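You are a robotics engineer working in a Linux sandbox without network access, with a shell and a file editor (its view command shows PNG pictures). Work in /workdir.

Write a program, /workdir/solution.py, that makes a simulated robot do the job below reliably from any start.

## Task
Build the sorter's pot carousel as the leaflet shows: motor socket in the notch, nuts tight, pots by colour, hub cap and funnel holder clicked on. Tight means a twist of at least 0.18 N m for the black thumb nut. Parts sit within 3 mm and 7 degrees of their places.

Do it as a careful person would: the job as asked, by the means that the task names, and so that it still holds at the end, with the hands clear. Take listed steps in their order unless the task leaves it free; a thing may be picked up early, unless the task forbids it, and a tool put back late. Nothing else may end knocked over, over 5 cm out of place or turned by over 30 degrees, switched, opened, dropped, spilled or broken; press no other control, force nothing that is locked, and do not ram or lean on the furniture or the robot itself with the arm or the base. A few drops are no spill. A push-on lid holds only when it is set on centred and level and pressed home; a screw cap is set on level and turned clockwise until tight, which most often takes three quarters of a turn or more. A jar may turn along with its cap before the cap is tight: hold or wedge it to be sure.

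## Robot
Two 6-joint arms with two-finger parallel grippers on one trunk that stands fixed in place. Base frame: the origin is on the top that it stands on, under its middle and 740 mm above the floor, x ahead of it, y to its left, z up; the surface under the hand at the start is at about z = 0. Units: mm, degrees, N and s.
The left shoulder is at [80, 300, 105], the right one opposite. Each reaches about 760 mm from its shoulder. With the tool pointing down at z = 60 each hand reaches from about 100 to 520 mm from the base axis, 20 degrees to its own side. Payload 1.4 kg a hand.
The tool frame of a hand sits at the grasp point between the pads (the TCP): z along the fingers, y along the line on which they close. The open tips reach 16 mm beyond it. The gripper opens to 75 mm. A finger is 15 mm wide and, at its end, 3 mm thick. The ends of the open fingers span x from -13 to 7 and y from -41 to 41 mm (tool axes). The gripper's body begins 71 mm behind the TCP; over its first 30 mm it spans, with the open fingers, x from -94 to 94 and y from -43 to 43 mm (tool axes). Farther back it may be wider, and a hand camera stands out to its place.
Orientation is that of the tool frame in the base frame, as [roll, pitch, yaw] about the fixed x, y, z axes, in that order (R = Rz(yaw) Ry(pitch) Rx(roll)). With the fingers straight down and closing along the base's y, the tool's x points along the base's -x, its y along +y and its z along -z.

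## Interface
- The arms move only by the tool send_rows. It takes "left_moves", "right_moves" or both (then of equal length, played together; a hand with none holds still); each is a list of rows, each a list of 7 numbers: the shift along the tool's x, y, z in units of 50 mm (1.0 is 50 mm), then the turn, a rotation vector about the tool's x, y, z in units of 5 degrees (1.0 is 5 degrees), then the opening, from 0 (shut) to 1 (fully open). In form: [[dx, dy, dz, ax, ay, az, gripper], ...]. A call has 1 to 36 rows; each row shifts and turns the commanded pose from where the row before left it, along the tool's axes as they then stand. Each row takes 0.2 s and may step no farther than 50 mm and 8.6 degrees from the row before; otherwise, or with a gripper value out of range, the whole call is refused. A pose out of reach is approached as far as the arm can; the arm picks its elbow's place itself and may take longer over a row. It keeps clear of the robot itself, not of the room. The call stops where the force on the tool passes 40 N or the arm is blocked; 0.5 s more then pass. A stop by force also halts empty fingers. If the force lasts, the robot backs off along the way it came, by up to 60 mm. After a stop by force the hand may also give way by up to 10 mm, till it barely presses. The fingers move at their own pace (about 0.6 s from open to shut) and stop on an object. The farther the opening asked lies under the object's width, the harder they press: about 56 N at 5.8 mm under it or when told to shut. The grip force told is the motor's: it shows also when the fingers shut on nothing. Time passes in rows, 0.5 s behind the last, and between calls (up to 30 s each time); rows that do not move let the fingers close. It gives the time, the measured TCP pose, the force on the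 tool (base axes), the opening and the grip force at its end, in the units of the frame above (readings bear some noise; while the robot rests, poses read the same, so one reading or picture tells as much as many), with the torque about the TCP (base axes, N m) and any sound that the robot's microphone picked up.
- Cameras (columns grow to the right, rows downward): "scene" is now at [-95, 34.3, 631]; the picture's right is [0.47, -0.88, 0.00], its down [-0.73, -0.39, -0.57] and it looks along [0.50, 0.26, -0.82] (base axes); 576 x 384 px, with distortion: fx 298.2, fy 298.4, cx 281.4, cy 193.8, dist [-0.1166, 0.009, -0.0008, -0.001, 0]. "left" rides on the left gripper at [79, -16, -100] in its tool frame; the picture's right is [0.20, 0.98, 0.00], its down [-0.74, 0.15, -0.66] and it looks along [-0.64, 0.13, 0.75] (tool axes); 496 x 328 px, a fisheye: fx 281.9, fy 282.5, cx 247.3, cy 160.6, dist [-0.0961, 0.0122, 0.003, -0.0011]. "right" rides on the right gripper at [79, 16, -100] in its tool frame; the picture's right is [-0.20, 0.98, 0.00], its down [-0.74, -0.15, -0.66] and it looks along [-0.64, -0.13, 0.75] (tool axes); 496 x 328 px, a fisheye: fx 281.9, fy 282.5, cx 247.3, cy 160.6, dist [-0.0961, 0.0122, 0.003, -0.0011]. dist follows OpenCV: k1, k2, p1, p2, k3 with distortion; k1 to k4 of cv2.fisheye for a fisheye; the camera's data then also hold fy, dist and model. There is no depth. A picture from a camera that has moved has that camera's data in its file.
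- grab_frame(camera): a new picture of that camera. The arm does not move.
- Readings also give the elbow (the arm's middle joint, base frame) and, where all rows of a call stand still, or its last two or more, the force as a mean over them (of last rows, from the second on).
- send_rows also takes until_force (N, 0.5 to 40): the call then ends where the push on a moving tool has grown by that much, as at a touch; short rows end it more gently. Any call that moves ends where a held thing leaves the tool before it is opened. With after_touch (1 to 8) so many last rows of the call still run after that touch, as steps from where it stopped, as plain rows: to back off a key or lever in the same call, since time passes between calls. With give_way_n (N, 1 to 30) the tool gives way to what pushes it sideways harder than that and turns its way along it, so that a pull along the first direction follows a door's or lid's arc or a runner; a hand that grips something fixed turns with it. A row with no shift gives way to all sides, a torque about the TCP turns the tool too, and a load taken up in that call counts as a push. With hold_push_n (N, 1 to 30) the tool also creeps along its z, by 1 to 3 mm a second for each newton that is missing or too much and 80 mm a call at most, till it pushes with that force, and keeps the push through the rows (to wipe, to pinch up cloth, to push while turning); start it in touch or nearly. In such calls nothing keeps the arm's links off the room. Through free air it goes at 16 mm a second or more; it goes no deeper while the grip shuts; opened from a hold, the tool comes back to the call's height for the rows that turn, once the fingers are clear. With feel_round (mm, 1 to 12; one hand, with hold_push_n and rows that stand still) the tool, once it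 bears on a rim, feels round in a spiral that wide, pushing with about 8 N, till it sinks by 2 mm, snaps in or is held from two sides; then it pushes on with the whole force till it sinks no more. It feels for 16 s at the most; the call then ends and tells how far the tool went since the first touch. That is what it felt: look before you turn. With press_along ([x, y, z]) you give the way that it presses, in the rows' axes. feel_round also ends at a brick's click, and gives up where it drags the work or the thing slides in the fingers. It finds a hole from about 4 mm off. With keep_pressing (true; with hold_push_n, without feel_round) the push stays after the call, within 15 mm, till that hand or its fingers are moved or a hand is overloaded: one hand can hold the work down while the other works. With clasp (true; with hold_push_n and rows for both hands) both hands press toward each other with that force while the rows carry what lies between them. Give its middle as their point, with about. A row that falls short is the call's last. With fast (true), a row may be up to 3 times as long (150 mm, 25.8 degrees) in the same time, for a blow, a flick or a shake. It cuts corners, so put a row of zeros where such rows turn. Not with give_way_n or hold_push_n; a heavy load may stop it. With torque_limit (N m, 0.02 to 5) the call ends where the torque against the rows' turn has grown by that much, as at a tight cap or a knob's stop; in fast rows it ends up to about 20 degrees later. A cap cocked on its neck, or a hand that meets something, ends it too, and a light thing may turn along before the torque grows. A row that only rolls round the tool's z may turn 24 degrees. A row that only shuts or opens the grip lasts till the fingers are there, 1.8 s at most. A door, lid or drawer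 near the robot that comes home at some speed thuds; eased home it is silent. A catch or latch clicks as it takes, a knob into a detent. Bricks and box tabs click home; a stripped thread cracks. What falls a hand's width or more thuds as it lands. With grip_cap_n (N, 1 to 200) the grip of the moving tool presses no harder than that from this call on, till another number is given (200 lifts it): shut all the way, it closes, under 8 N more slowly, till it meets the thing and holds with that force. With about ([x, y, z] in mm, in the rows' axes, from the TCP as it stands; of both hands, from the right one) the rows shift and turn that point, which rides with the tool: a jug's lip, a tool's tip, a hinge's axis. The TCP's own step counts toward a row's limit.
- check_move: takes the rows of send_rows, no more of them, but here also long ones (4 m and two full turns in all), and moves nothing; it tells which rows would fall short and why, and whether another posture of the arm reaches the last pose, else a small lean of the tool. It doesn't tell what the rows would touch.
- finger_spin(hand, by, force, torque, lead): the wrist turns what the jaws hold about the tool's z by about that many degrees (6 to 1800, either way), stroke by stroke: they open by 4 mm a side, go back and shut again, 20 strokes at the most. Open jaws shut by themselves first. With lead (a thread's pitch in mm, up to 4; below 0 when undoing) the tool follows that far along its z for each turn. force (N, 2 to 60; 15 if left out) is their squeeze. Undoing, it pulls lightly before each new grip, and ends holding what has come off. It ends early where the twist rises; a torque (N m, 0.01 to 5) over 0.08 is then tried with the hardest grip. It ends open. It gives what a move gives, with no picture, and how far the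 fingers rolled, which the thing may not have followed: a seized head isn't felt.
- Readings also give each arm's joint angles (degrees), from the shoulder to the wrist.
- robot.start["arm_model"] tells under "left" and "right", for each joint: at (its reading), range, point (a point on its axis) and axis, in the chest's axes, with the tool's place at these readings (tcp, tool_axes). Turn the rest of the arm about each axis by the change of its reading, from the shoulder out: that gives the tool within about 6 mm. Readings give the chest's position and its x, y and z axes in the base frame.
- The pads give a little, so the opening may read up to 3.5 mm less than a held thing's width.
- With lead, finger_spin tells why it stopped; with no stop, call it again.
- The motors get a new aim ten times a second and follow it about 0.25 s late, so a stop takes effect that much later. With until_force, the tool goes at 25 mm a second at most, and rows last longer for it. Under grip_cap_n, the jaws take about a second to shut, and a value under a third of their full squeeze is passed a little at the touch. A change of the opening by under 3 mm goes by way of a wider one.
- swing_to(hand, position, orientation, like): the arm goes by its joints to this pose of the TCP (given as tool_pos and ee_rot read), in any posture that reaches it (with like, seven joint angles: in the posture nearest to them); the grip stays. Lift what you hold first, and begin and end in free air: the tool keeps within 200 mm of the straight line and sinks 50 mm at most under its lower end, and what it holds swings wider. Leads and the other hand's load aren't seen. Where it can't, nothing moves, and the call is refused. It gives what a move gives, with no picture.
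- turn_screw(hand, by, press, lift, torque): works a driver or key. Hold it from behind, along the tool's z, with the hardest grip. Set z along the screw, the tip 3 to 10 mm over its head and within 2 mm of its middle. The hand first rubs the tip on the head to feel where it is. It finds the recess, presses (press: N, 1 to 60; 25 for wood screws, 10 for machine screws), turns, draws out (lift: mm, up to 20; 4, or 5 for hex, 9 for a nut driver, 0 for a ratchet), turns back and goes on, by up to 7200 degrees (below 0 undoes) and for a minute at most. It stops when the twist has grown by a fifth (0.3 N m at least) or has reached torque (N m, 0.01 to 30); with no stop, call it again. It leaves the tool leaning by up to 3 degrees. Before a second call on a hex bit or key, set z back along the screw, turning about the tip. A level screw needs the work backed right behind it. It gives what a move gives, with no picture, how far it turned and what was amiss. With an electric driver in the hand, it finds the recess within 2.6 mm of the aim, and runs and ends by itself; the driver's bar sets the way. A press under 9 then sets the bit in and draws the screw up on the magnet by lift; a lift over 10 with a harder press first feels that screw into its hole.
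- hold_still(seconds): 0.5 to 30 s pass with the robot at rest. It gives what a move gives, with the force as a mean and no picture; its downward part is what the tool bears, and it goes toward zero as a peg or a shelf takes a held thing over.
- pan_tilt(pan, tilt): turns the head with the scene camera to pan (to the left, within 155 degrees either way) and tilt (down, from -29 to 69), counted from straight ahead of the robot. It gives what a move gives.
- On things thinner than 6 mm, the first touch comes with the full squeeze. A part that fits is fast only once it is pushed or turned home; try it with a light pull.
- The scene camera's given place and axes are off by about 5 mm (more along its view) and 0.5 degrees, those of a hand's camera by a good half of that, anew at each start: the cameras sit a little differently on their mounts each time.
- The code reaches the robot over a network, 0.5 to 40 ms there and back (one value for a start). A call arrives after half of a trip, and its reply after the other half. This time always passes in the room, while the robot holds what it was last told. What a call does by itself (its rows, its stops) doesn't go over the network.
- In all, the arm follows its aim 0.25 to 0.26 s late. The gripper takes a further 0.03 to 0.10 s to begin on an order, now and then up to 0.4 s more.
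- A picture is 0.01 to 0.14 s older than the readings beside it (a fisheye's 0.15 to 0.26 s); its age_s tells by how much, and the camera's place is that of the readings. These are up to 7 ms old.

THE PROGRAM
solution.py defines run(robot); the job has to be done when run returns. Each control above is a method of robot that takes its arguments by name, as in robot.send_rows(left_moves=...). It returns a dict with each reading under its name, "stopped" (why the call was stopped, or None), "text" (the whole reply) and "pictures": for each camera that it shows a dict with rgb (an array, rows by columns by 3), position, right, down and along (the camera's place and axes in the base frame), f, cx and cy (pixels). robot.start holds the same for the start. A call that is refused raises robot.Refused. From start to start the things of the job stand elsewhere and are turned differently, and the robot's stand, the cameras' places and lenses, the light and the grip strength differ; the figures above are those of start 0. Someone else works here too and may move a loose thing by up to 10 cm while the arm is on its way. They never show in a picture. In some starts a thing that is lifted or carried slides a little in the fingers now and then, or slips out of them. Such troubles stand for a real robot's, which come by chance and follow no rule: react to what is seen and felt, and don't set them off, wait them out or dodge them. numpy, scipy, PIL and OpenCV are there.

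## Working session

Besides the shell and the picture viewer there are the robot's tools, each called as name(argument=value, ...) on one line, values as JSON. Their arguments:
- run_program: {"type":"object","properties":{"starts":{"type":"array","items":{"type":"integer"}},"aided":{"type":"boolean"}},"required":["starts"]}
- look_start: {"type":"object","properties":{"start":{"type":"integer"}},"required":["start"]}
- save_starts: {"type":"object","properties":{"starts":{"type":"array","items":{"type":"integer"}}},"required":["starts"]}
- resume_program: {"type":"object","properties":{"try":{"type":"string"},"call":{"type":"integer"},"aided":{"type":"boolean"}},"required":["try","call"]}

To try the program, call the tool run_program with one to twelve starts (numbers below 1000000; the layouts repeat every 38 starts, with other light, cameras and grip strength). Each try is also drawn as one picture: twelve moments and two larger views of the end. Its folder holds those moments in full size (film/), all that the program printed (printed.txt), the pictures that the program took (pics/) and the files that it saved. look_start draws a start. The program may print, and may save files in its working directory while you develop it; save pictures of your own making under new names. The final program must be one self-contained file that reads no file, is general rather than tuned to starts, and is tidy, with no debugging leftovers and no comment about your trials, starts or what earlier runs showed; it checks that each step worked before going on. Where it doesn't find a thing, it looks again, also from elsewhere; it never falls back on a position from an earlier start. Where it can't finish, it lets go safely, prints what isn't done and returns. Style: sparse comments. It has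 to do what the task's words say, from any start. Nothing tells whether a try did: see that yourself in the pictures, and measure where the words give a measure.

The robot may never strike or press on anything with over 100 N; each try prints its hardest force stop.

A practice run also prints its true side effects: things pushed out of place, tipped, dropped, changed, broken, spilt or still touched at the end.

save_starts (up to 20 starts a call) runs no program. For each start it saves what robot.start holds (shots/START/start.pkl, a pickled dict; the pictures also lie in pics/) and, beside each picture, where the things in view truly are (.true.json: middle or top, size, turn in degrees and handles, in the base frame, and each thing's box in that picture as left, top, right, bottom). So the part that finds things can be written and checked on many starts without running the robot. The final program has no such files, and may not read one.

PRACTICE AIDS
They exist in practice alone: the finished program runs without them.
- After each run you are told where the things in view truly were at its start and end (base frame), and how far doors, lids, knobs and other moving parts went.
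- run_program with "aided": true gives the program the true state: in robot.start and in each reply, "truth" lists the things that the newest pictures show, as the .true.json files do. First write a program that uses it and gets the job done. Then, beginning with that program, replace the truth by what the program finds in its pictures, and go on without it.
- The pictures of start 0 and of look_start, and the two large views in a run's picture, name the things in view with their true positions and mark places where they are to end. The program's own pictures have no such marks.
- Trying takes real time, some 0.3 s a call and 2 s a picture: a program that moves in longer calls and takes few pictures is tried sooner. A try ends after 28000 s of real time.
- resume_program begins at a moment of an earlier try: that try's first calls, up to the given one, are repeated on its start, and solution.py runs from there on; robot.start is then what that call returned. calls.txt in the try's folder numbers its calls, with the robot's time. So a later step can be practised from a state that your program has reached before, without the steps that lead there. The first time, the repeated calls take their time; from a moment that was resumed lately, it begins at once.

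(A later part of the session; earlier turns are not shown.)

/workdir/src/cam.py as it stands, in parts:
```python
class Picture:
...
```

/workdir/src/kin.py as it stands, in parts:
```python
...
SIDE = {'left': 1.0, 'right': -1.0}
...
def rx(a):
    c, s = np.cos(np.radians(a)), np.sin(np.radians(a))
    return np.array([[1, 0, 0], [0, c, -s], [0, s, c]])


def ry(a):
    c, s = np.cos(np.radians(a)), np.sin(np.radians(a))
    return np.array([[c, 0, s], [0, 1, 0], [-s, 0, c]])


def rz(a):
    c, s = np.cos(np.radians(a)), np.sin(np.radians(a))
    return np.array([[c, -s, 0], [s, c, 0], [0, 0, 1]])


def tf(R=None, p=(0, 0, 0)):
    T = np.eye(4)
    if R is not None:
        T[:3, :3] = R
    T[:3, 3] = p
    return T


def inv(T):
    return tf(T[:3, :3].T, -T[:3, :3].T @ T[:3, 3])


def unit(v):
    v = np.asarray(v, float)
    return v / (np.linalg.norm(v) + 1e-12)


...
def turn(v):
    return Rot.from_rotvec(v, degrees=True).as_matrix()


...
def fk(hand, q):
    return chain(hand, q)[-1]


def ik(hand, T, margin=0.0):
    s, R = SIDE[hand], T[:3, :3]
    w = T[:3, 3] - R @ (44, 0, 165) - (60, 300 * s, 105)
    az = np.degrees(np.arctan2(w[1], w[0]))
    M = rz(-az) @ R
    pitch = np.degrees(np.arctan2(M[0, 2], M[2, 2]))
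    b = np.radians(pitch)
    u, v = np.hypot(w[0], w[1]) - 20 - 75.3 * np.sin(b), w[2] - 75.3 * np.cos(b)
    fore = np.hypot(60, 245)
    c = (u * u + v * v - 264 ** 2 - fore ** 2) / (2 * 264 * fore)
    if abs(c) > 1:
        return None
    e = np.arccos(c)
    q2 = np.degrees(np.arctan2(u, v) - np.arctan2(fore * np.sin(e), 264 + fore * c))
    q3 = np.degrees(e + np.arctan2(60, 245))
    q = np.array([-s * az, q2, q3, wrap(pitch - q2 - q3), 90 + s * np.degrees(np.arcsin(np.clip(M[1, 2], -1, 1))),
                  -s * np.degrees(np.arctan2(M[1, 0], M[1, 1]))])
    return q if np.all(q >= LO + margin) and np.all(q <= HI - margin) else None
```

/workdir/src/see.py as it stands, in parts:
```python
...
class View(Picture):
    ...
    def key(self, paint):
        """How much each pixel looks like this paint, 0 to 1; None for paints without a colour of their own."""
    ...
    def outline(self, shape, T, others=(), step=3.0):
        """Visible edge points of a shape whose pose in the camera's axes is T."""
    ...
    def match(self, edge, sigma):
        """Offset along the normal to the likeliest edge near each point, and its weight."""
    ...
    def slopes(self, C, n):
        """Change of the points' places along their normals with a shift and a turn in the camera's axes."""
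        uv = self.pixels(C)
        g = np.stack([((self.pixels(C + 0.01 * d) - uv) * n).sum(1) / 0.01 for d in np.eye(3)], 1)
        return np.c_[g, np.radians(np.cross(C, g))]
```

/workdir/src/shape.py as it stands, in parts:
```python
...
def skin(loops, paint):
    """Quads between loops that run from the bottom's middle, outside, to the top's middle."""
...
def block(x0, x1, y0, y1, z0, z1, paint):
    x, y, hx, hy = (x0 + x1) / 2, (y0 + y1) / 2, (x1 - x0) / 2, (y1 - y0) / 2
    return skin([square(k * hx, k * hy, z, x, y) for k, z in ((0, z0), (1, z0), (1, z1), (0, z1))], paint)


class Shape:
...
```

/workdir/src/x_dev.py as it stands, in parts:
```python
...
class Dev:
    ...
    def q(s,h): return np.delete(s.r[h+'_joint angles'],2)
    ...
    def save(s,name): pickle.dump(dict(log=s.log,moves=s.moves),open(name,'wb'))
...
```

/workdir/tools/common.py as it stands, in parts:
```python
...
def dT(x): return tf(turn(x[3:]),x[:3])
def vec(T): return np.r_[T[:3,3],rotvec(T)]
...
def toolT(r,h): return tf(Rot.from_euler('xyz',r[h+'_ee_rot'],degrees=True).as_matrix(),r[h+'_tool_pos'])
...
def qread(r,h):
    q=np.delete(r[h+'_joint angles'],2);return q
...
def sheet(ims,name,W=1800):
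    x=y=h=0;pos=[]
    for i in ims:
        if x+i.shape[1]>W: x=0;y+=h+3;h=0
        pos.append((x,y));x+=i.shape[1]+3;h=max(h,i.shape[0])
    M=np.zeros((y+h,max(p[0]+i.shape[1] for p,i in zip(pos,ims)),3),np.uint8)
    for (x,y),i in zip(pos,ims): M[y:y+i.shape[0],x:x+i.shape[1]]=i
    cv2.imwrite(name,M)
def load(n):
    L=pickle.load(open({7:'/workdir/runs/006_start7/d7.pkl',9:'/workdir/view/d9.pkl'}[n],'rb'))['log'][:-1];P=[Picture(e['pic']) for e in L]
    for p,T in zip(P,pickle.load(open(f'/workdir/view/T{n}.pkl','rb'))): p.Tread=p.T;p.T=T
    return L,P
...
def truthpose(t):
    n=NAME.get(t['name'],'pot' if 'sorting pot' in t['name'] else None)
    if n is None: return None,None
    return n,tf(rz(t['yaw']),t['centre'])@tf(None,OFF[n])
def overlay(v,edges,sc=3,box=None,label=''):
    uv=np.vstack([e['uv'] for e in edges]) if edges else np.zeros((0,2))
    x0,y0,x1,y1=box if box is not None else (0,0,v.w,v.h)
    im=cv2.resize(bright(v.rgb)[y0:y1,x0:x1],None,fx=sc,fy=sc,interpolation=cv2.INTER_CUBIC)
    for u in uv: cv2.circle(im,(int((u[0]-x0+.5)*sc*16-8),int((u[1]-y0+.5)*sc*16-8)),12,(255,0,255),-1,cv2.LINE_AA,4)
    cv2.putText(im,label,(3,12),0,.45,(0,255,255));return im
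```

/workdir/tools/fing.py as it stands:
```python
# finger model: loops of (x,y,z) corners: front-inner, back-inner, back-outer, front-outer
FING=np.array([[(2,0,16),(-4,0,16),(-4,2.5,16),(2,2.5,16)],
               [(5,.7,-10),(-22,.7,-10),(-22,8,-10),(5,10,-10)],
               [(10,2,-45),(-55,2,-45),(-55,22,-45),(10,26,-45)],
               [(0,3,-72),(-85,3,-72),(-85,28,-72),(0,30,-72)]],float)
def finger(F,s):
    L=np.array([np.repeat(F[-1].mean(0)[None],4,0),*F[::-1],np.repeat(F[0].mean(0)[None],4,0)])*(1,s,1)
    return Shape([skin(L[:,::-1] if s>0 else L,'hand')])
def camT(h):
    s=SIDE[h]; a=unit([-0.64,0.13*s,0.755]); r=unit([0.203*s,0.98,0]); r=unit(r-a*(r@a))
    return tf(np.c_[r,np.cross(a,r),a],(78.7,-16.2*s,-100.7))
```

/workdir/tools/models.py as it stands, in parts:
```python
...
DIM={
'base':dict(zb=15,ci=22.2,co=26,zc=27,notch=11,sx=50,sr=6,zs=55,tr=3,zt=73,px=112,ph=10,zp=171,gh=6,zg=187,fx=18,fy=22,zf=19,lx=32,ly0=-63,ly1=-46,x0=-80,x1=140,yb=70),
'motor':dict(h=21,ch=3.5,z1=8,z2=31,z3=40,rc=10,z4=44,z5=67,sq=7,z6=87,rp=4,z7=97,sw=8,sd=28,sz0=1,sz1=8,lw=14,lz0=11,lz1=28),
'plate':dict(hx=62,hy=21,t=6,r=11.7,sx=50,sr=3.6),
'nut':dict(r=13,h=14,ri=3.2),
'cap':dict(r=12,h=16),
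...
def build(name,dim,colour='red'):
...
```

View /workdir/view/a.png

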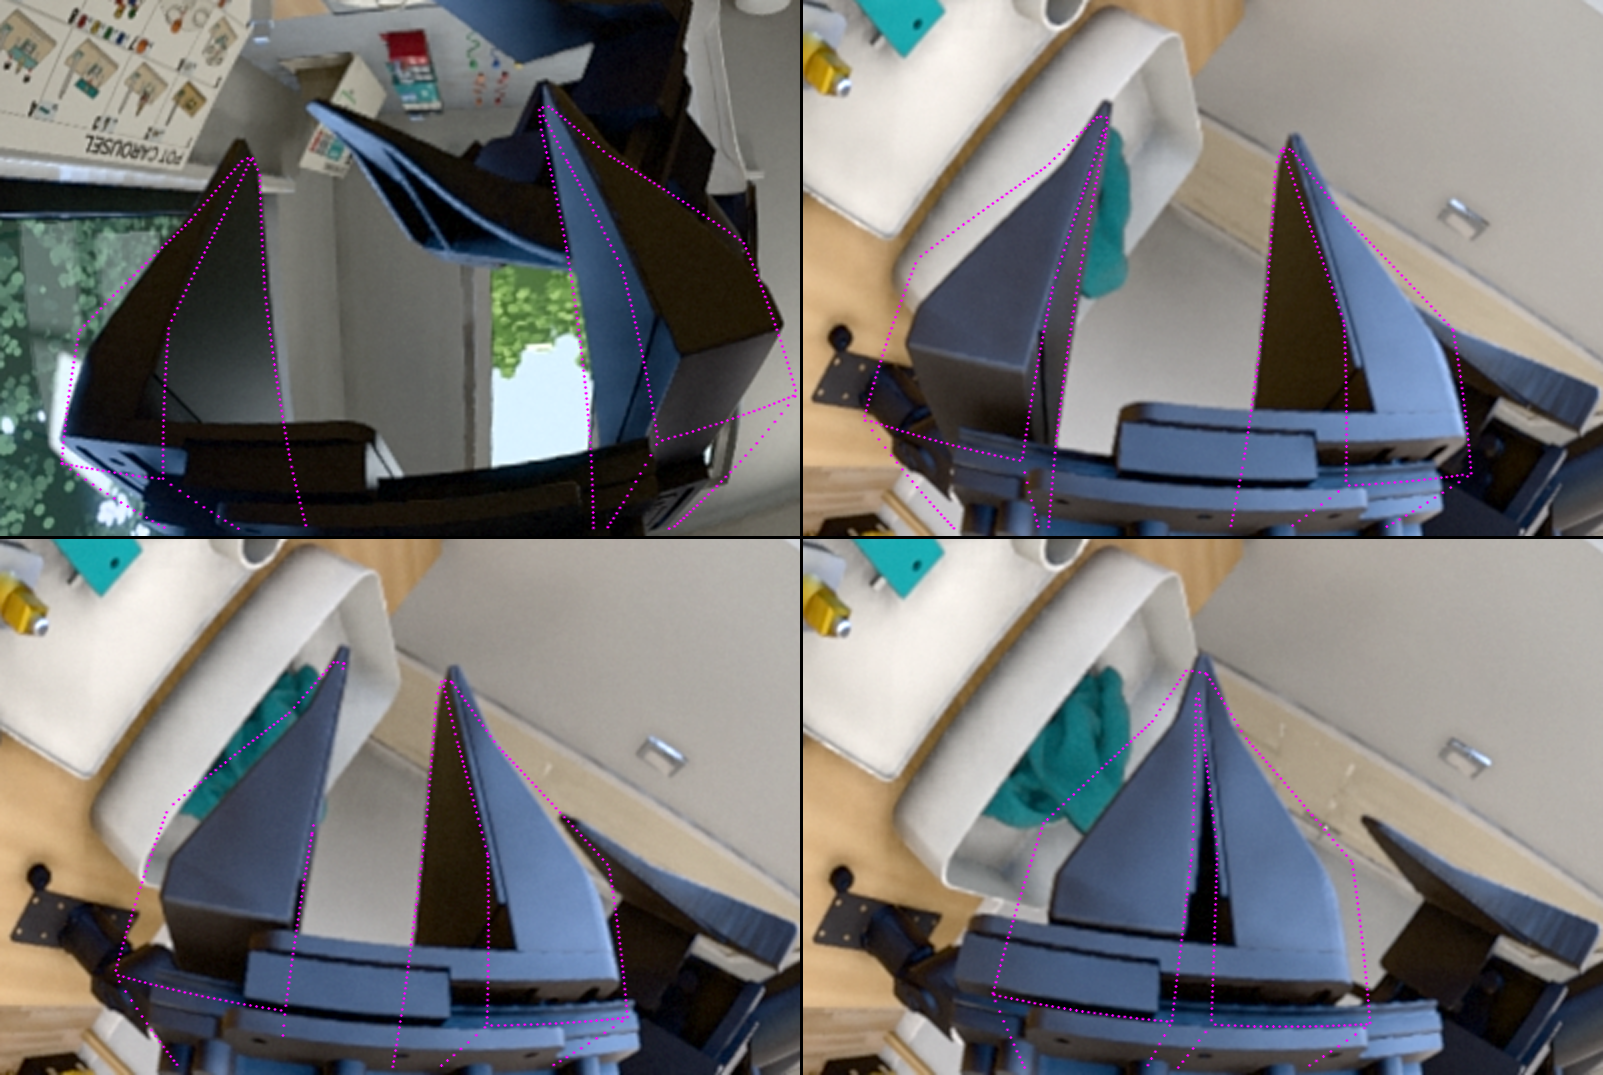

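```bash
cd /workdir && cat > tools/o6.py <<'E'
from common import *
exec(open('tools/fing.py').read())
for n in (7,9):
  L,P=load(n)
  for h in SIDE:
    A=[];B=[];C=[]
    for e,p in zip(L,P):
        if e['cam']!=h: continue
        F=fk(h,qread(e['r'],h));T=toolT(e['r'],h);K=p.Tread@inv(camT(h))
        A.append(vec(inv(F)@T));B.append(vec(inv(F)@K));C.append(vec(inv(T)@K))
    if len(A)>3: print(n,h,len(A),'\n fk-tool',np.mean(A,0),np.std(A,0),'\n fk-cam',np.mean(B,0),np.std(B,0),'\n tool-cam',np.mean(C,0),np.std(C,0))
print({k:v for k,v in L[0]['pic'].items() if k!='rgb'});print({k:v for k,v in L[0]['r'].items() if k!='truth'})
E
python3 tools/o6.py
```

```text
7 left 28 
 fk-tool [-0.26  0.1   0.15 -0.01 -0.01 -0.01] [0.56 0.35 0.23 0.06 0.05 0.05] 
 fk-cam [-1.15  0.25 -0.29 -0.14 -0.18 -0.08] [1.   0.87 0.32 0.06 0.05 0.06] 
 tool-cam [-0.89  0.15 -0.44 -0.13 -0.18 -0.07] [0.65 0.69 0.29 0.06 0.05 0.05]
7 right 15 
 fk-tool [-0.18 -0.04  0.1  -0.01  0.02 -0.01] [0.37 0.31 0.26 0.04 0.05 0.05] 
 fk-cam [-0.81 -0.29  0.01  0.16 -0.16  0.12] [0.83 0.56 0.47 0.05 0.05 0.03] 
 tool-cam [-0.63 -0.25 -0.08  0.17 -0.18  0.13] [0.62 0.52 0.33 0.05 0.06 0.04]
9 left 10 
 fk-tool [-0.05 -0.07  0.18 -0.02 -0.02  0.01] [0.5  0.42 0.25 0.04 0.04 0.03] 
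 fk-cam [-0.46  0.47 -0.28 -0.14 -0.18 -0.1 ] [0.94 0.87 0.2  0.03 0.04 0.03] 
 tool-cam [-0.41  0.54 -0.45 -0.11 -0.16 -0.11] [0.61 0.58 0.23 0.03 0.04 0.02]
9 right 21 
 fk-tool [-0.24  0.19  0.3  -0.01 -0.    0.  ] [0.72 0.42 0.29 0.05 0.04 0.05] 
 fk-cam [-0.62  0.13  0.24  0.12 -0.15  0.1 ] [1.09 0.75 0.56 0.05 0.02 0.05] 
 tool-cam [-0.38 -0.06 -0.06  0.13 -0.15  0.1 ] [0.52 0.46 0.31 0.05 0.03 0.03]
{'position': array([479.4, 368.4, 305.2]), 'right': array([-0.59,  0.18, -0.79]), 'down': array([-0.07,  0.96,  0.27]), 'along': array([ 0.8 ,  0.21, -0.56]), 'f': 281.9, 'cx': 247.3, 'cy': 160.6, 'fy': 282.5, 'dist': array([-0.1 ,  0.01,  0.  , -0.  ]), 'model': 'fisheye', 'age_s': 0.232}
{'stopped': None, 'time': 6.3, 'left_tool_pos': [582.7, 390.3, 231.5], 'left_ee_rot': [-126.6, 0.1, -126.0], 'left_wrist_force': [-0.6, 0.0, 0.9], 'left_mean force': [0.45, 0.25, 0.56], 'left_ft_torque': [0.01, 0.03, 0.0], 'left_opening': 75.0, 'left_finger_force': 0.1, 'left_joint angles': [-24.9, 49.7, 0.0, 26.5, 70.6, 45.5, 43.0], 'left_elbow': [261.1, 393.1, 275.9], 'right_tool_pos': [437.4, -294.3, 190.0], 'right_ee_rot': [179.3, 16.1, -179.8], 'right_wrist_force': [1.0, 0.6, 0.3], 'right_mean force': [1.29, 0.35, 0.4], 'right_ft_torque': [-0.01, 0.03, 0.0], 'right_opening': 75.0, 'right_finger_force': 0.1, 'right_joint angles': [0.5, 21.0, 0.0, 63.9, 79.0, 89.4, 0.3], 'right_elbow': [175.0, -299.0, 352.0], "left joints allow a turn about the tool's z of": [10.0, -70.0], 'chest position': [-0.0, 0.1, 105.2], 'chest axes': [[1.0, 0.0, 0.0], [0.0, 1.0, 0.0], [0.0, 0.0, 1.0]], 'head pan, tilt': [15.9, 58.6]}
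```

```bash
cd /workdir && cat > tools/o7.py <<'E'
from common import *
exec(open('tools/fing.py').read())
S=[];K=[]
for f in ('runs/006_start7/d7.pkl','runs/008_start9/d9.pkl'):
    D=pickle.load(open(f,'rb'))
    for m in D['moves']: S.append((m[1],m[3],toolT(m[4],m[1])))
    for e in D['log']:
        if e['cam'] in SIDE: K.append((e['cam'],qread(e['r'],e['cam']),toolT(e['r'],e['cam']),Picture(e['pic']).T,f))
def fk2(h,q,x):
    s=SIDE[h];m=np.array([1,s,1]);X=x[:21].reshape(7,3)*m;q=q+x[21:27]
    steps = [tf(rz(-s * q[0]), X[0]+(60, 300 * s, 64)), tf(ry(q[1]), X[1]+(20, 0, 41)), tf(ry(q[2]), X[2]+(0, 0, 264)),
             tf(ry(q[3]), X[3]+(-60, 0, 245)), tf(rx(-s * (q[4] - 90)), X[4]+(0, 0, 75.3)), tf(rz(-s * q[5]),X[5]),tf(None, X[6]+(44, 0, 165))]
    T=np.eye(4)
    for A in steps: T=T@A
    return T
w=np.array([1,1,1,3,3,3])
r=least_squares(lambda x:np.r_[np.concatenate([vec(inv(fk2(h,q,x))@T)*w for h,q,T in S]),x*.3],np.zeros(27),loss='soft_l1',f_scale=.5)
print(len(S),r.x[:21].reshape(7,3),r.x[21:]);R=np.array([vec(inv(fk2(h,q,r.x))@T) for h,q,T in S]);print(R.std(0),np.median(np.abs(R),0))
for f in set(k[4] for k in K):
  for h in SIDE:
    R=np.array([vec(inv(fk2(h,q,r.x)@camT(h))@C) for hh,q,T,C,ff in K if hh==h and ff==f]);print(R.mean(0),R.std(0))
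    R=np.array([vec(inv(T@camT(h))@C) for hh,q,T,C,ff in K if hh==h and ff==f]);print('   ',R.mean(0),R.std(0))
R=np.array([np.r_[T[:3,3]-fk2(h,q,r.x)[:3,3],C[:3,3]-(fk2(h,q,r.x)@camT(h))[:3,3]] for h,q,T,C,ff in K]);print(R[::4])
E
python3 tools/o7.py
```

```text
85 [[-0.02  0.02  0.1 ]
 [ 0.11 -0.02  0.1 ]
 [-0.01 -0.02  0.03]
 [ 0.   -0.02  0.03]
 [ 0.04 -0.02 -1.2 ]
 [ 0.04  0.08  0.65]
 [ 0.03  0.    0.65]] [-0.   -0.01  0.03 -0.01 -0.    0.  ]
[0.24 0.2  0.19 0.05 0.05 0.05] [0.17 0.16 0.16 0.04 0.03 0.04]
[ 0.13  0.31  0.08 -0.2   0.14 -0.01] [0.66 0.49 0.38 0.04 0.04 0.02]
    [ 0.14  0.28 -0.03 -0.18  0.13 -0.03] [0.64 0.46 0.42 0.04 0.02 0.04]
[ 0.35 -0.05  0.24 -0.18 -0.12  0.02] [0.48 0.44 0.46 0.02 0.05 0.05]
    [ 0.33 -0.06  0.19 -0.17 -0.14  0.01] [0.51 0.48 0.33 0.03 0.04 0.04]
[-0.26  0.52  0.29 -0.21  0.12  0.01] [0.68 0.5  0.47 0.05 0.05 0.07]
    [-0.29  0.52  0.24 -0.2   0.11  0.01] [0.63 0.48 0.51 0.05 0.05 0.06]
[ 0.29  0.01  0.23 -0.19 -0.17  0.  ] [0.46 0.48 0.67 0.05 0.03 0.05]
    [ 0.3   0.08  0.35 -0.21 -0.18  0.01] [0.44 0.48 0.6  0.06 0.05 0.05]
[[-0.23 -0.05 -0.09  0.36 -0.58  0.31]
 [ 0.16  0.22 -0.43  0.94 -0.28  0.99]
 [ 0.05  0.23  0.35  0.93 -0.38  0.65]
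 [-0.02 -0.22 -0.17  0.66 -0.36  0.72]
 [-0.1  -0.33 -0.3   0.41 -0.63  0.41]
 [-0.03  0.02  0.36  0.82 -0.17  0.73]
 [-0.22 -0.43 -0.05  0.21 -0.57  0.62]
 [-0.22  0.29 -0.26  0.04  1.12 -0.18]
 [ 0.18 -0.15 -0.07  0.    0.89 -0.23]
 [-0.3  -0.17 -0.42 -0.38  0.94 -0.12]
 [-0.08  0.14  0.07  0.1   0.61 -0.04]
 [ 0.01  0.42  0.02  0.85  0.39  0.58]
 [ 0.23 -0.28  0.05  0.49  0.37  0.24]
 [ 0.31 -0.35  0.14 -0.64  0.25  0.32]
 [-0.25  0.05 -0.16 -1.22  0.62  0.11]
 [-0.28  0.1  -0.03 -0.38  0.08  0.06]
 [-0.32  0.28 -0.11 -0.66  0.77  0.02]
 [ 0.01 -0.06  0.07  0.59  0.25  0.83]
 [-0.2  -0.3   0.11  0.55  0.01  0.65]]
```

```bash
cd /workdir && sed -i 's/75\.3/74.1/g; s/(44, 0, 165)/(44, 0, 166.3)/g; s/300 \* s, 64)/300 * s, 64.1)/; s/300 \* s, 105)/300 * s, 105.1)/' src/kin.py && cat > tools/fing.py <<'E'
def finger(F,s):
    L=np.array([np.repeat(F[-1].mean(0)[None],4,0),*F[::-1],np.repeat(F[0].mean(0)[None],4,0)])*(1,s,1)
    return Shape([skin(L[:,::-1] if s<0 else L,'hand')])
def loops(X): # rows: z, x front, x back, y inner, y outer front, y outer back
    return np.array([[(f,i,z),(f,o,z),(b,ob,z),(b,i,z)] for z,f,b,i,o,ob in X])
FX=np.array([(20,2,-3,0,1.5,1.5),(8,3,-11,.3,4,3),(-6,3,-20,.7,9,6),(-38,3,-48,2,26,18),(-72,-3,-85,3,30,28)],float)
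def camT(h):
    s=SIDE[h]; a=unit([-0.64,0.13*s,0.755]); r=unit([0.203*s,0.98,0]); r=unit(r-a*(r@a))
    return tf(np.c_[r,np.cross(a,r),a]@turn([-.19,-.14*s,0]),(78.7,-16.2*s,-100.7))
E
cat > tools/ffit.py <<'E'
from common import *
exec(open('tools/fing.py').read())
V=[];key={}
for n in range(38):
    st=pickle.load(open(f'shots/{n}/start.pkl','rb'))
    for h in SIDE: V.append((View(st['pictures'][h]),h,st[h+'_opening'],key.setdefault((n,h),len(key)),1.))
D=pickle.load(open('runs/008_start9/d9.pkl','rb'))['log']
for i in (0,31,33,35):
    e=D[i];h=e['cam'];V.append((View(e['pic']),h,e['r'][h+'_opening'],key[9,h],4.))
M=np.zeros((len(key),6));X=FX.copy();nx=X.size
sx=np.full(X.shape,4.);sx[1:,0]=.01;sx[-2,0]=3;sx[:,3]=(0.05,.5,.5,1,1);sx[:,5]=1;sx[-1]=.01
for it,sg in enumerate((4,4,3,3,2,2,1,1,1,1)):
    S={s:finger(loops(X),s) for s in (-1,1)}
    dE={s:np.array([(finger(loops(X+.01*np.eye(nx)[k].reshape(X.shape)),s).ends-S[s].ends)/.01 for k in range(nx)]) for s in (-1,1)}
    N=nx+M.size;H=np.zeros((N,N));b=np.zeros(N);res=[];ims=[]
    for vi,(v,h,o,k,wt) in enumerate(V):
        C=camT(h)@dT(M[k]);Ts={s:inv(C)@tf(None,(0,s*o/2,0)) for s in S};EE=[]
        for s in S:
            e=v.outline(S[s],Ts[s],[(S[-s],Ts[-s])]);m=(e['paint'].min(1)==0)&(e['P'][:,2]>np.where(e['P'][:,0]<-8,-36,X[-2,0]+2));e={a:c[m] for a,c in e.items()}
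            if not m.any(): continue
            EE.append(e);d,w,_=v.match(e,sg);R=Ts[s][:3,:3];G=v.slopes(e['P']@R.T+Ts[s][:3,3],e['n'])
            dP=dE[s][:,e['edge'],0]*(1-e['t'])[:,None]+dE[s][:,e['edge'],1]*e['t'][:,None]
            J=np.c_[np.einsum('knj,nj->nk',dP,G[:,:3]@R),-G];ix=np.r_[np.arange(nx),nx+6*k+np.arange(6)]
            w=wt*w/(1+(d/(sg*.7))**2)/(sg*.7)**2;H[np.ix_(ix,ix)]+=J.T@(J*w[:,None]);b[ix]+=J.T@(d*w);res.append(d)
        if sg==1 and it==9 and vi in (0,3,20,77,78,79): ims.append(overlay(v,EE,2,(90,60,400,260)))
    pr=np.r_[1/sx.ravel()**2,np.tile(1/np.array([2,2,2,.3,.3,.3])**2,len(M))];H+=np.diag(pr);b-=pr*np.r_[(X-FX).ravel(),M.ravel()]
    x=np.linalg.solve(H,b);X+=x[:nx].reshape(X.shape);M+=x[nx:].reshape(M.shape)
    print(it,np.median(np.abs(np.concatenate(res))))
print(X);print(M[0::2].mean(0),M[1::2].mean(0),M.std(0),M[14:20]);sheet(ims,'view/a.png',1880);np.save('view/FX.npy',X)
E
time python3 tools/ffit.py
```

```text
0 3.3042406886816025
1 0.6201875731348991
2 0.2690354511141777
3 0.20409396290779114
4 0.1989695280790329
5 0.1699526011943817
6 0.166373148560524
7 0.14023897051811218
8 0.13085773587226868
9 0.1257099211215973
[[ 18.87   6.11  -4.51   0.09   2.73   1.5 ]
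 [  8.     7.12 -14.88   0.08   3.94   3.  ]
 [ -6.01   6.5  -27.51   0.81   6.5    6.  ]
 [-35.2    7.14 -54.37   2.73  17.6   18.  ]
 [-72.    -3.   -85.     3.    30.    28.  ]]
[ 0.71 -2.18  2.11  0.06  0.12  0.08] [-0.56 -2.18  3.27  0.1  -0.05 -0.08] [1.59 1.5  3.28 0.13 0.16 0.18] [[-0.78 -2.31 -1.32  0.16  0.15  0.14]
 [ 0.6  -1.08  5.76  0.2   0.11  0.16]
 [-1.66 -2.92 -3.02  0.34 -0.01 -0.12]
 [ 0.1  -4.41  6.04  0.11  0.21 -0.3 ]
 [ 0.13 -0.29  1.03  0.43  0.21  0.1 ]
 [-0.09  0.01  6.42  0.12 -0.12  0.05]]
real	0m3.645s
user	0m3.332s
sys	0m0.548s
```

View /workdir/view/a.png

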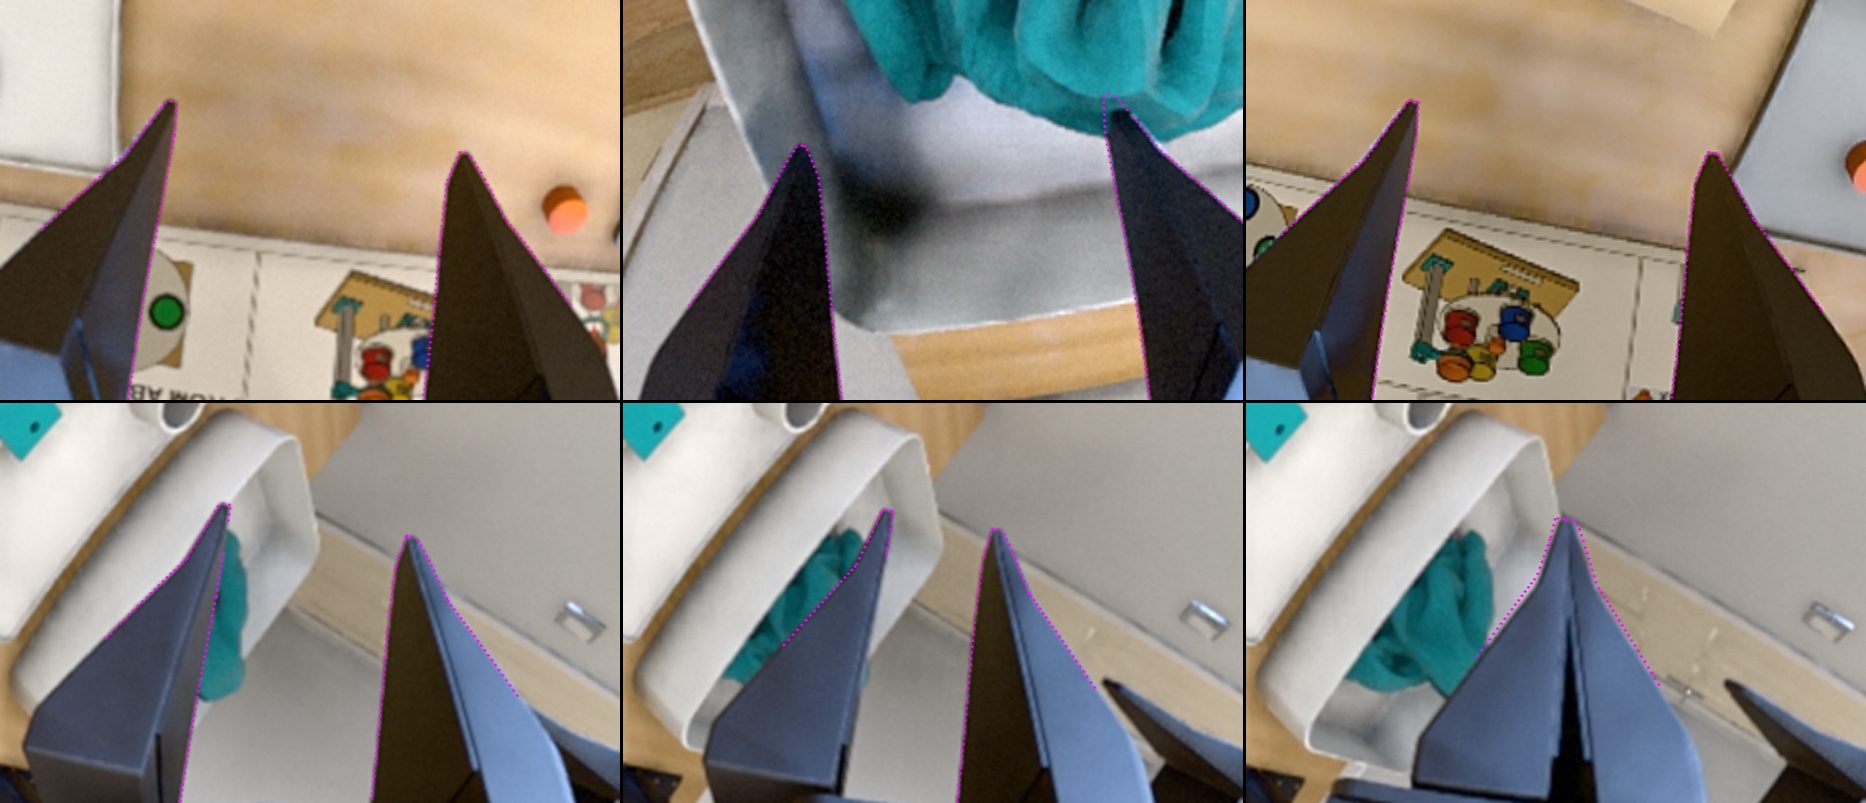

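```bash
cd /workdir && sed -i 's/^FX=.*/FX=np.array([(15.7,6.1,-4.5,0,2.7,1.5),(4.7,7,-15,.1,4,3),(-9.3,6.6,-27.5,.8,6.5,6),(-38.5,7,-54,2.7,17.6,18),(-72,3,-85,3,27,27)],float)/' tools/fing.py && sed -i 's/sx\[1:,0\]=.01;/sx[1:,0]=.5;/; s/for i in (0,31,33,35)/for i in (0,31,33)/; s/vi in (0,3,20,77,78,79)/vi in (0,3,20,77,78,41)/; s/e\[.P.\]\[:,0\]<-8,-36/e["P"][:,0]<-8,-38/' tools/ffit.py && python3 tools/ffit.py | tail -12
cat > tools/dfit.py <<'E'
from common import *
exec(open('tools/fing.py').read());FX=np.load('view/FX.npy')
FG={s:finger(loops(FX),s) for s in (-1,1)};BODY=Shape([block(-90,3,-70,70,-110,-66,'hand')])
V=[];OBJ={};T0=[];grp=[]
for n in (7,9):
    L,P=load(n);OBJ[n]=[]
    for t in L[0]['truth']:
        k,T=truthpose(t)
        if k=='funnel' or (t.get('tilt',0)>3): continue
        if k: OBJ[n].append((k,t['name'].split()[0] if k=='pot' else 'red',T))
    print([(k,c) for k,c,T in OBJ[n]])
    for e,p in zip(L,P):
        if e['cam'] in SIDE and e['tag'] not in('grip','fing'):
            v=View(e['pic']);v.T=p.T;V.append((v,n,e['cam']))
names=[(k,a) for k in DIM for a in DIM[k] if k not in('funnel','stand')];D={k:dict(DIM[k]) for k in DIM}
FIX={('base','zg'),('base','x0'),('base','x1'),('base','yb'),('motor','z7'),('motor','h')}
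nd=len(names);nv=len(V);objs=[(n,i) for n in OBJ for i in range(len(OBJ[n]))];no=len(objs)
XV=np.zeros((nv,6));XG={7:np.zeros(7),9:np.zeros(7)};XO=np.zeros((no,6));c0=np.array([330,150,30.])
def cam(j):
    v,n,h=V[j];g=XG[n];T=v.T.copy();T[:3,3]=c0+(T[:3,3]-c0)*(1+g[6]/100)
    return tf(None,c0)@dT(g[:6])@tf(None,-c0)@T@dT(XV[j])
sched=(14,14,10,10,7,7,5,4,3,3,2,2,1.5,1,1,1,1)
for it,sg in enumerate(sched):
    SH={};dE={}
    for n in OBJ:
        for k,c,T in OBJ[n]: SH[k,c]=build(k,D[k],c)
    for k in set(k for k,a in names):
        E0=build(k,D[k]).ends;dE[k]=np.array([(build(k,{**D[k],a:D[k][a]+.01}).ends-E0)/.01 for a in D[k]])
    N=nd+6*nv+14+6*no+1;H=np.zeros((N,N));b=np.zeros(N);res={};ims={}
    for j,(v,n,h) in enumerate(V):
        C=cam(j);Ci=inv(C);K=inv(camT(h));occ=[(FG[s],K@tf(None,(0,s*37.5,0))) for s in FG]+[(BODY,K)]
        S=[(SH[k,c],Ci@T@dT(XO[objs.index((n,i))])) for i,(k,c,T) in enumerate(OBJ[n])]
        Jg=[]
        for a in range(7): XG[n][a]+=.001;Jg.append(vec(Ci@cam(j))/.001);XG[n][a]-=.001
        for i,(k,c,T) in enumerate(OBJ[n]):
            if np.linalg.norm(S[i][1][:3,3])>330: continue
            e=v.outline(*S[i],S[:i]+S[i+1:]+occ)
            if len(e['P'])<8: continue
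            d,w,keyed=v.match(e,sg);R=S[i][1][:3,:3];G=v.slopes(e['P']@R.T+S[i][1][:3,3],e['n']);g=G[:,:3]@R
            dP=dE[k][:,e['edge'],0]*(1-e['t'])[:,None]+dE[k][:,e['edge'],1]*e['t'][:,None]
            sgn=(e['paint'][:,1]==0).astype(float)-(e['paint'][:,0]==0)
            J=np.c_[np.einsum('knj,nj->nk',dP,g),-G,-G@np.array(Jg).T,g,np.radians(np.cross(e['P'],g)),sgn*0]
            ix=np.r_[[names.index((k,a)) for a in D[k]],nd+6*j+np.arange(6),nd+6*nv+(n==9)*7+np.arange(7),nd+6*nv+14+6*objs.index((n,i))+np.arange(6),N-1]
            w=w*np.where(keyed,1,.5)/(1+(d/(sg*.7))**2)/(sg*.7)**2*(.3 if sg>3 else 1);H[np.ix_(ix,ix)]+=J.T@(J*w[:,None]);b[ix]+=J.T@(d*w);res.setdefault(k,[]).append(d)
            if it==len(sched)-1:
                lo=np.maximum(e['uv'].min(0).astype(int)-8,0);hi=e['uv'].max(0).astype(int)+8
                ims.setdefault(k,[]).append((len(d),overlay(v,[e],min(5,440/(hi-lo).max()),(*lo,*hi))))
    sd=np.array([.01 if (m in FIX or sg>4) else 3 for m in names])
    pr=1/np.r_[sd,np.tile([1.5]*3+[.4]*3,nv),np.tile([20]*3+[3]*3+[3],2),np.tile([.3,.3,.15,.1,.1,.3],no),1]**2
    H+=np.diag(pr);b-=pr*np.r_[[D[k][a]-DIM[k][a] for k,a in names],XV.ravel(),XG[7],XG[9],XO.ravel(),0]
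    x=np.linalg.solve(H,b)
    for (k,a),dx in zip(names,x): D[k][a]+=dx
    XV+=x[nd:nd+6*nv].reshape(-1,6);XG[7]+=x[nd+6*nv:][:7];XG[9]+=x[nd+6*nv+7:][:7];XO+=x[nd+6*nv+14:-1].reshape(-1,6)
    if it%4==0: print(it,{k:round(float(np.median(np.abs(np.concatenate(r)))),2) for k,r in res.items()})
print(XG,XV.std(0))
for k in res: print(k,' '.join(f'{a}={x:.1f}' for a,x in D[k].items()))
for (n,i),x in zip(objs,XO):
    if np.abs(x).max()>.5: print(n,OBJ[n][i][0],x)
pickle.dump(({k:[i for _,i in sorted(l,key=lambda e:-e[0])] for k,l in ims.items()},[(n,cam(j)) for j,(v,n,h) in enumerate(V)]),open('view/dfit.pkl','wb'))
I=pickle.load(open('view/dfit.pkl','rb'))[0];sheet(I['base'][:8]+I['motor'][:7],'view/a.png',1900);sheet(sum([I[k][:3] for k in('plate','table','holder','nut','cap','pot')],[]),'view/b.png',1900)
E
time python3 tools/dfit.py
```

```text
9 0.10155393928289413
[[ 15.89   5.95  -4.74   0.09   2.79   1.5 ]
 [  3.67   6.73 -16.21   0.11   4.3    3.  ]
 [-11.15   6.65 -29.66   0.98   6.95   6.  ]
 [-38.11   6.75 -54.47   2.75  18.03  18.  ]
 [-72.     3.   -85.     3.    27.    27.  ]]
[ 0.68 -0.31 -0.07 -0.02  0.11  0.08] [-0.5  -0.32  1.11  0.02 -0.05 -0.07] [1.58 1.51 3.29 0.13 0.17 0.18] [[-0.86 -0.43 -3.5   0.09  0.16  0.13]
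 [ 0.68  0.76  3.59  0.1   0.1   0.19]
 [-1.7  -1.07 -5.17  0.26 -0.01 -0.12]
 [ 0.19 -2.53  3.88  0.03  0.19 -0.29]
 [ 0.91  1.66 -1.26  0.37 -0.1   0.15]
 [ 0.04  1.87  4.26  0.05 -0.15  0.06]]
[('base', 'red'), ('motor', 'red'), ('plate', 'red'), ('table', 'red'), ('pot', 'red'), ('pot', 'yellow'), ('pot', 'green'), ('pot', 'blue'), ('nut', 'red'), ('nut', 'red'), ('cap', 'red'), ('holder', 'red')]
[('base', 'red'), ('motor', 'red'), ('plate', 'red'), ('table', 'red'), ('pot', 'red'), ('pot', 'yellow'), ('pot', 'green'), ('pot', 'blue'), ('nut', 'red'), ('cap', 'red'), ('holder', 'red')]
0 {'base': 4.66, 'pot': 8.99, 'cap': 12.01, 'motor': 5.38, 'table': 6.26, 'plate': 5.15, 'nut': 6.56, 'holder': 6.82}
4 {'base': 1.83, 'pot': 1.25, 'cap': 3.47, 'motor': 0.96, 'table': 1.65, 'plate': 0.53, 'nut': 1.35, 'holder': 0.73}
8 {'base': 0.78, 'pot': 0.72, 'cap': 2.18, 'motor': 0.54, 'table': 0.52, 'plate': 0.26, 'nut': 0.65, 'holder': 0.29}
12 {'base': 0.45, 'pot': 0.55, 'cap': 0.46, 'motor': 0.35, 'table': 0.29, 'plate': 0.15, 'nut': 0.43, 'holder': 0.18}
16 {'base': 0.39, 'pot': 0.49, 'cap': 0.33, 'motor': 0.3, 'table': 0.21, 'plate': 0.13, 'nut': 0.29, 'holder': 0.17}
{7: array([ 6.65, -7.45, -3.39, -0.01, -0.68, -1.98,  0.35]), 9: array([-8.29,  6.46,  4.75,  0.37, -0.99,  1.73, -0.12])} [0.83 1.09 1.34 0.26 0.2  0.28]
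base zb=20.4 ci=21.8 co=25.3 zc=33.8 notch=10.1 sx=49.8 sr=5.9 zs=60.6 tr=2.7 zt=73.0 px=111.7 ph=8.8 zp=171.0 gh=5.9 zg=187.0 fx=16.3 fy=19.4 zf=24.9 lx=32.0 ly0=-63.1 ly1=-48.9 x0=-80.0 x1=140.0 yb=70.0
pot r0=19.7 r1=21.8 h=35.9 w=0.6
cap r=11.7 h=13.5
motor h=21.0 ch=3.2 z1=9.0 z2=30.5 z3=39.8 rc=10.2 z4=39.8 z5=65.5 sq=6.9 z6=85.6 rp=3.5 z7=97.0 sw=7.8 sd=28.0 sz0=-0.1 sz1=8.6 lw=14.1 lz0=11.8 lz1=27.7
table r=88.0 t=0.7 rh=17.0 zh=18.3 sq=7.0 R=59.0 ro=24.4 ri=21.5 zr=7.8
plate hx=61.7 hy=20.8 t=5.5 r=11.8 sx=49.9 sr=3.7
nut r=12.5 h=13.4 ri=3.6
holder d=52.8 ro=26.7 ri=21.6 t=6.3 nw=8.0 b=11.0 h=19.6 sq=6.2
7 base [ 3.44 -0.02 -0.1   0.09 -0.04  0.27]
7 table [-0.41 -0.08  0.69 -0.19 -0.59  0.04]
7 pot [ 0.06  0.62 -0.16 -0.05  0.1  -0.01]
7 pot [-0.64  0.19 -0.18 -0.21 -0.04  0.  ]
7 cap [-1.23  0.91 -0.11 -0.01 -0.04  0.02]
9 holder [ 0.14  0.19  0.06 -0.01  0.04  0.57]
real	0m19.019s
user	0m35.918s
sys	0m0.327s
```

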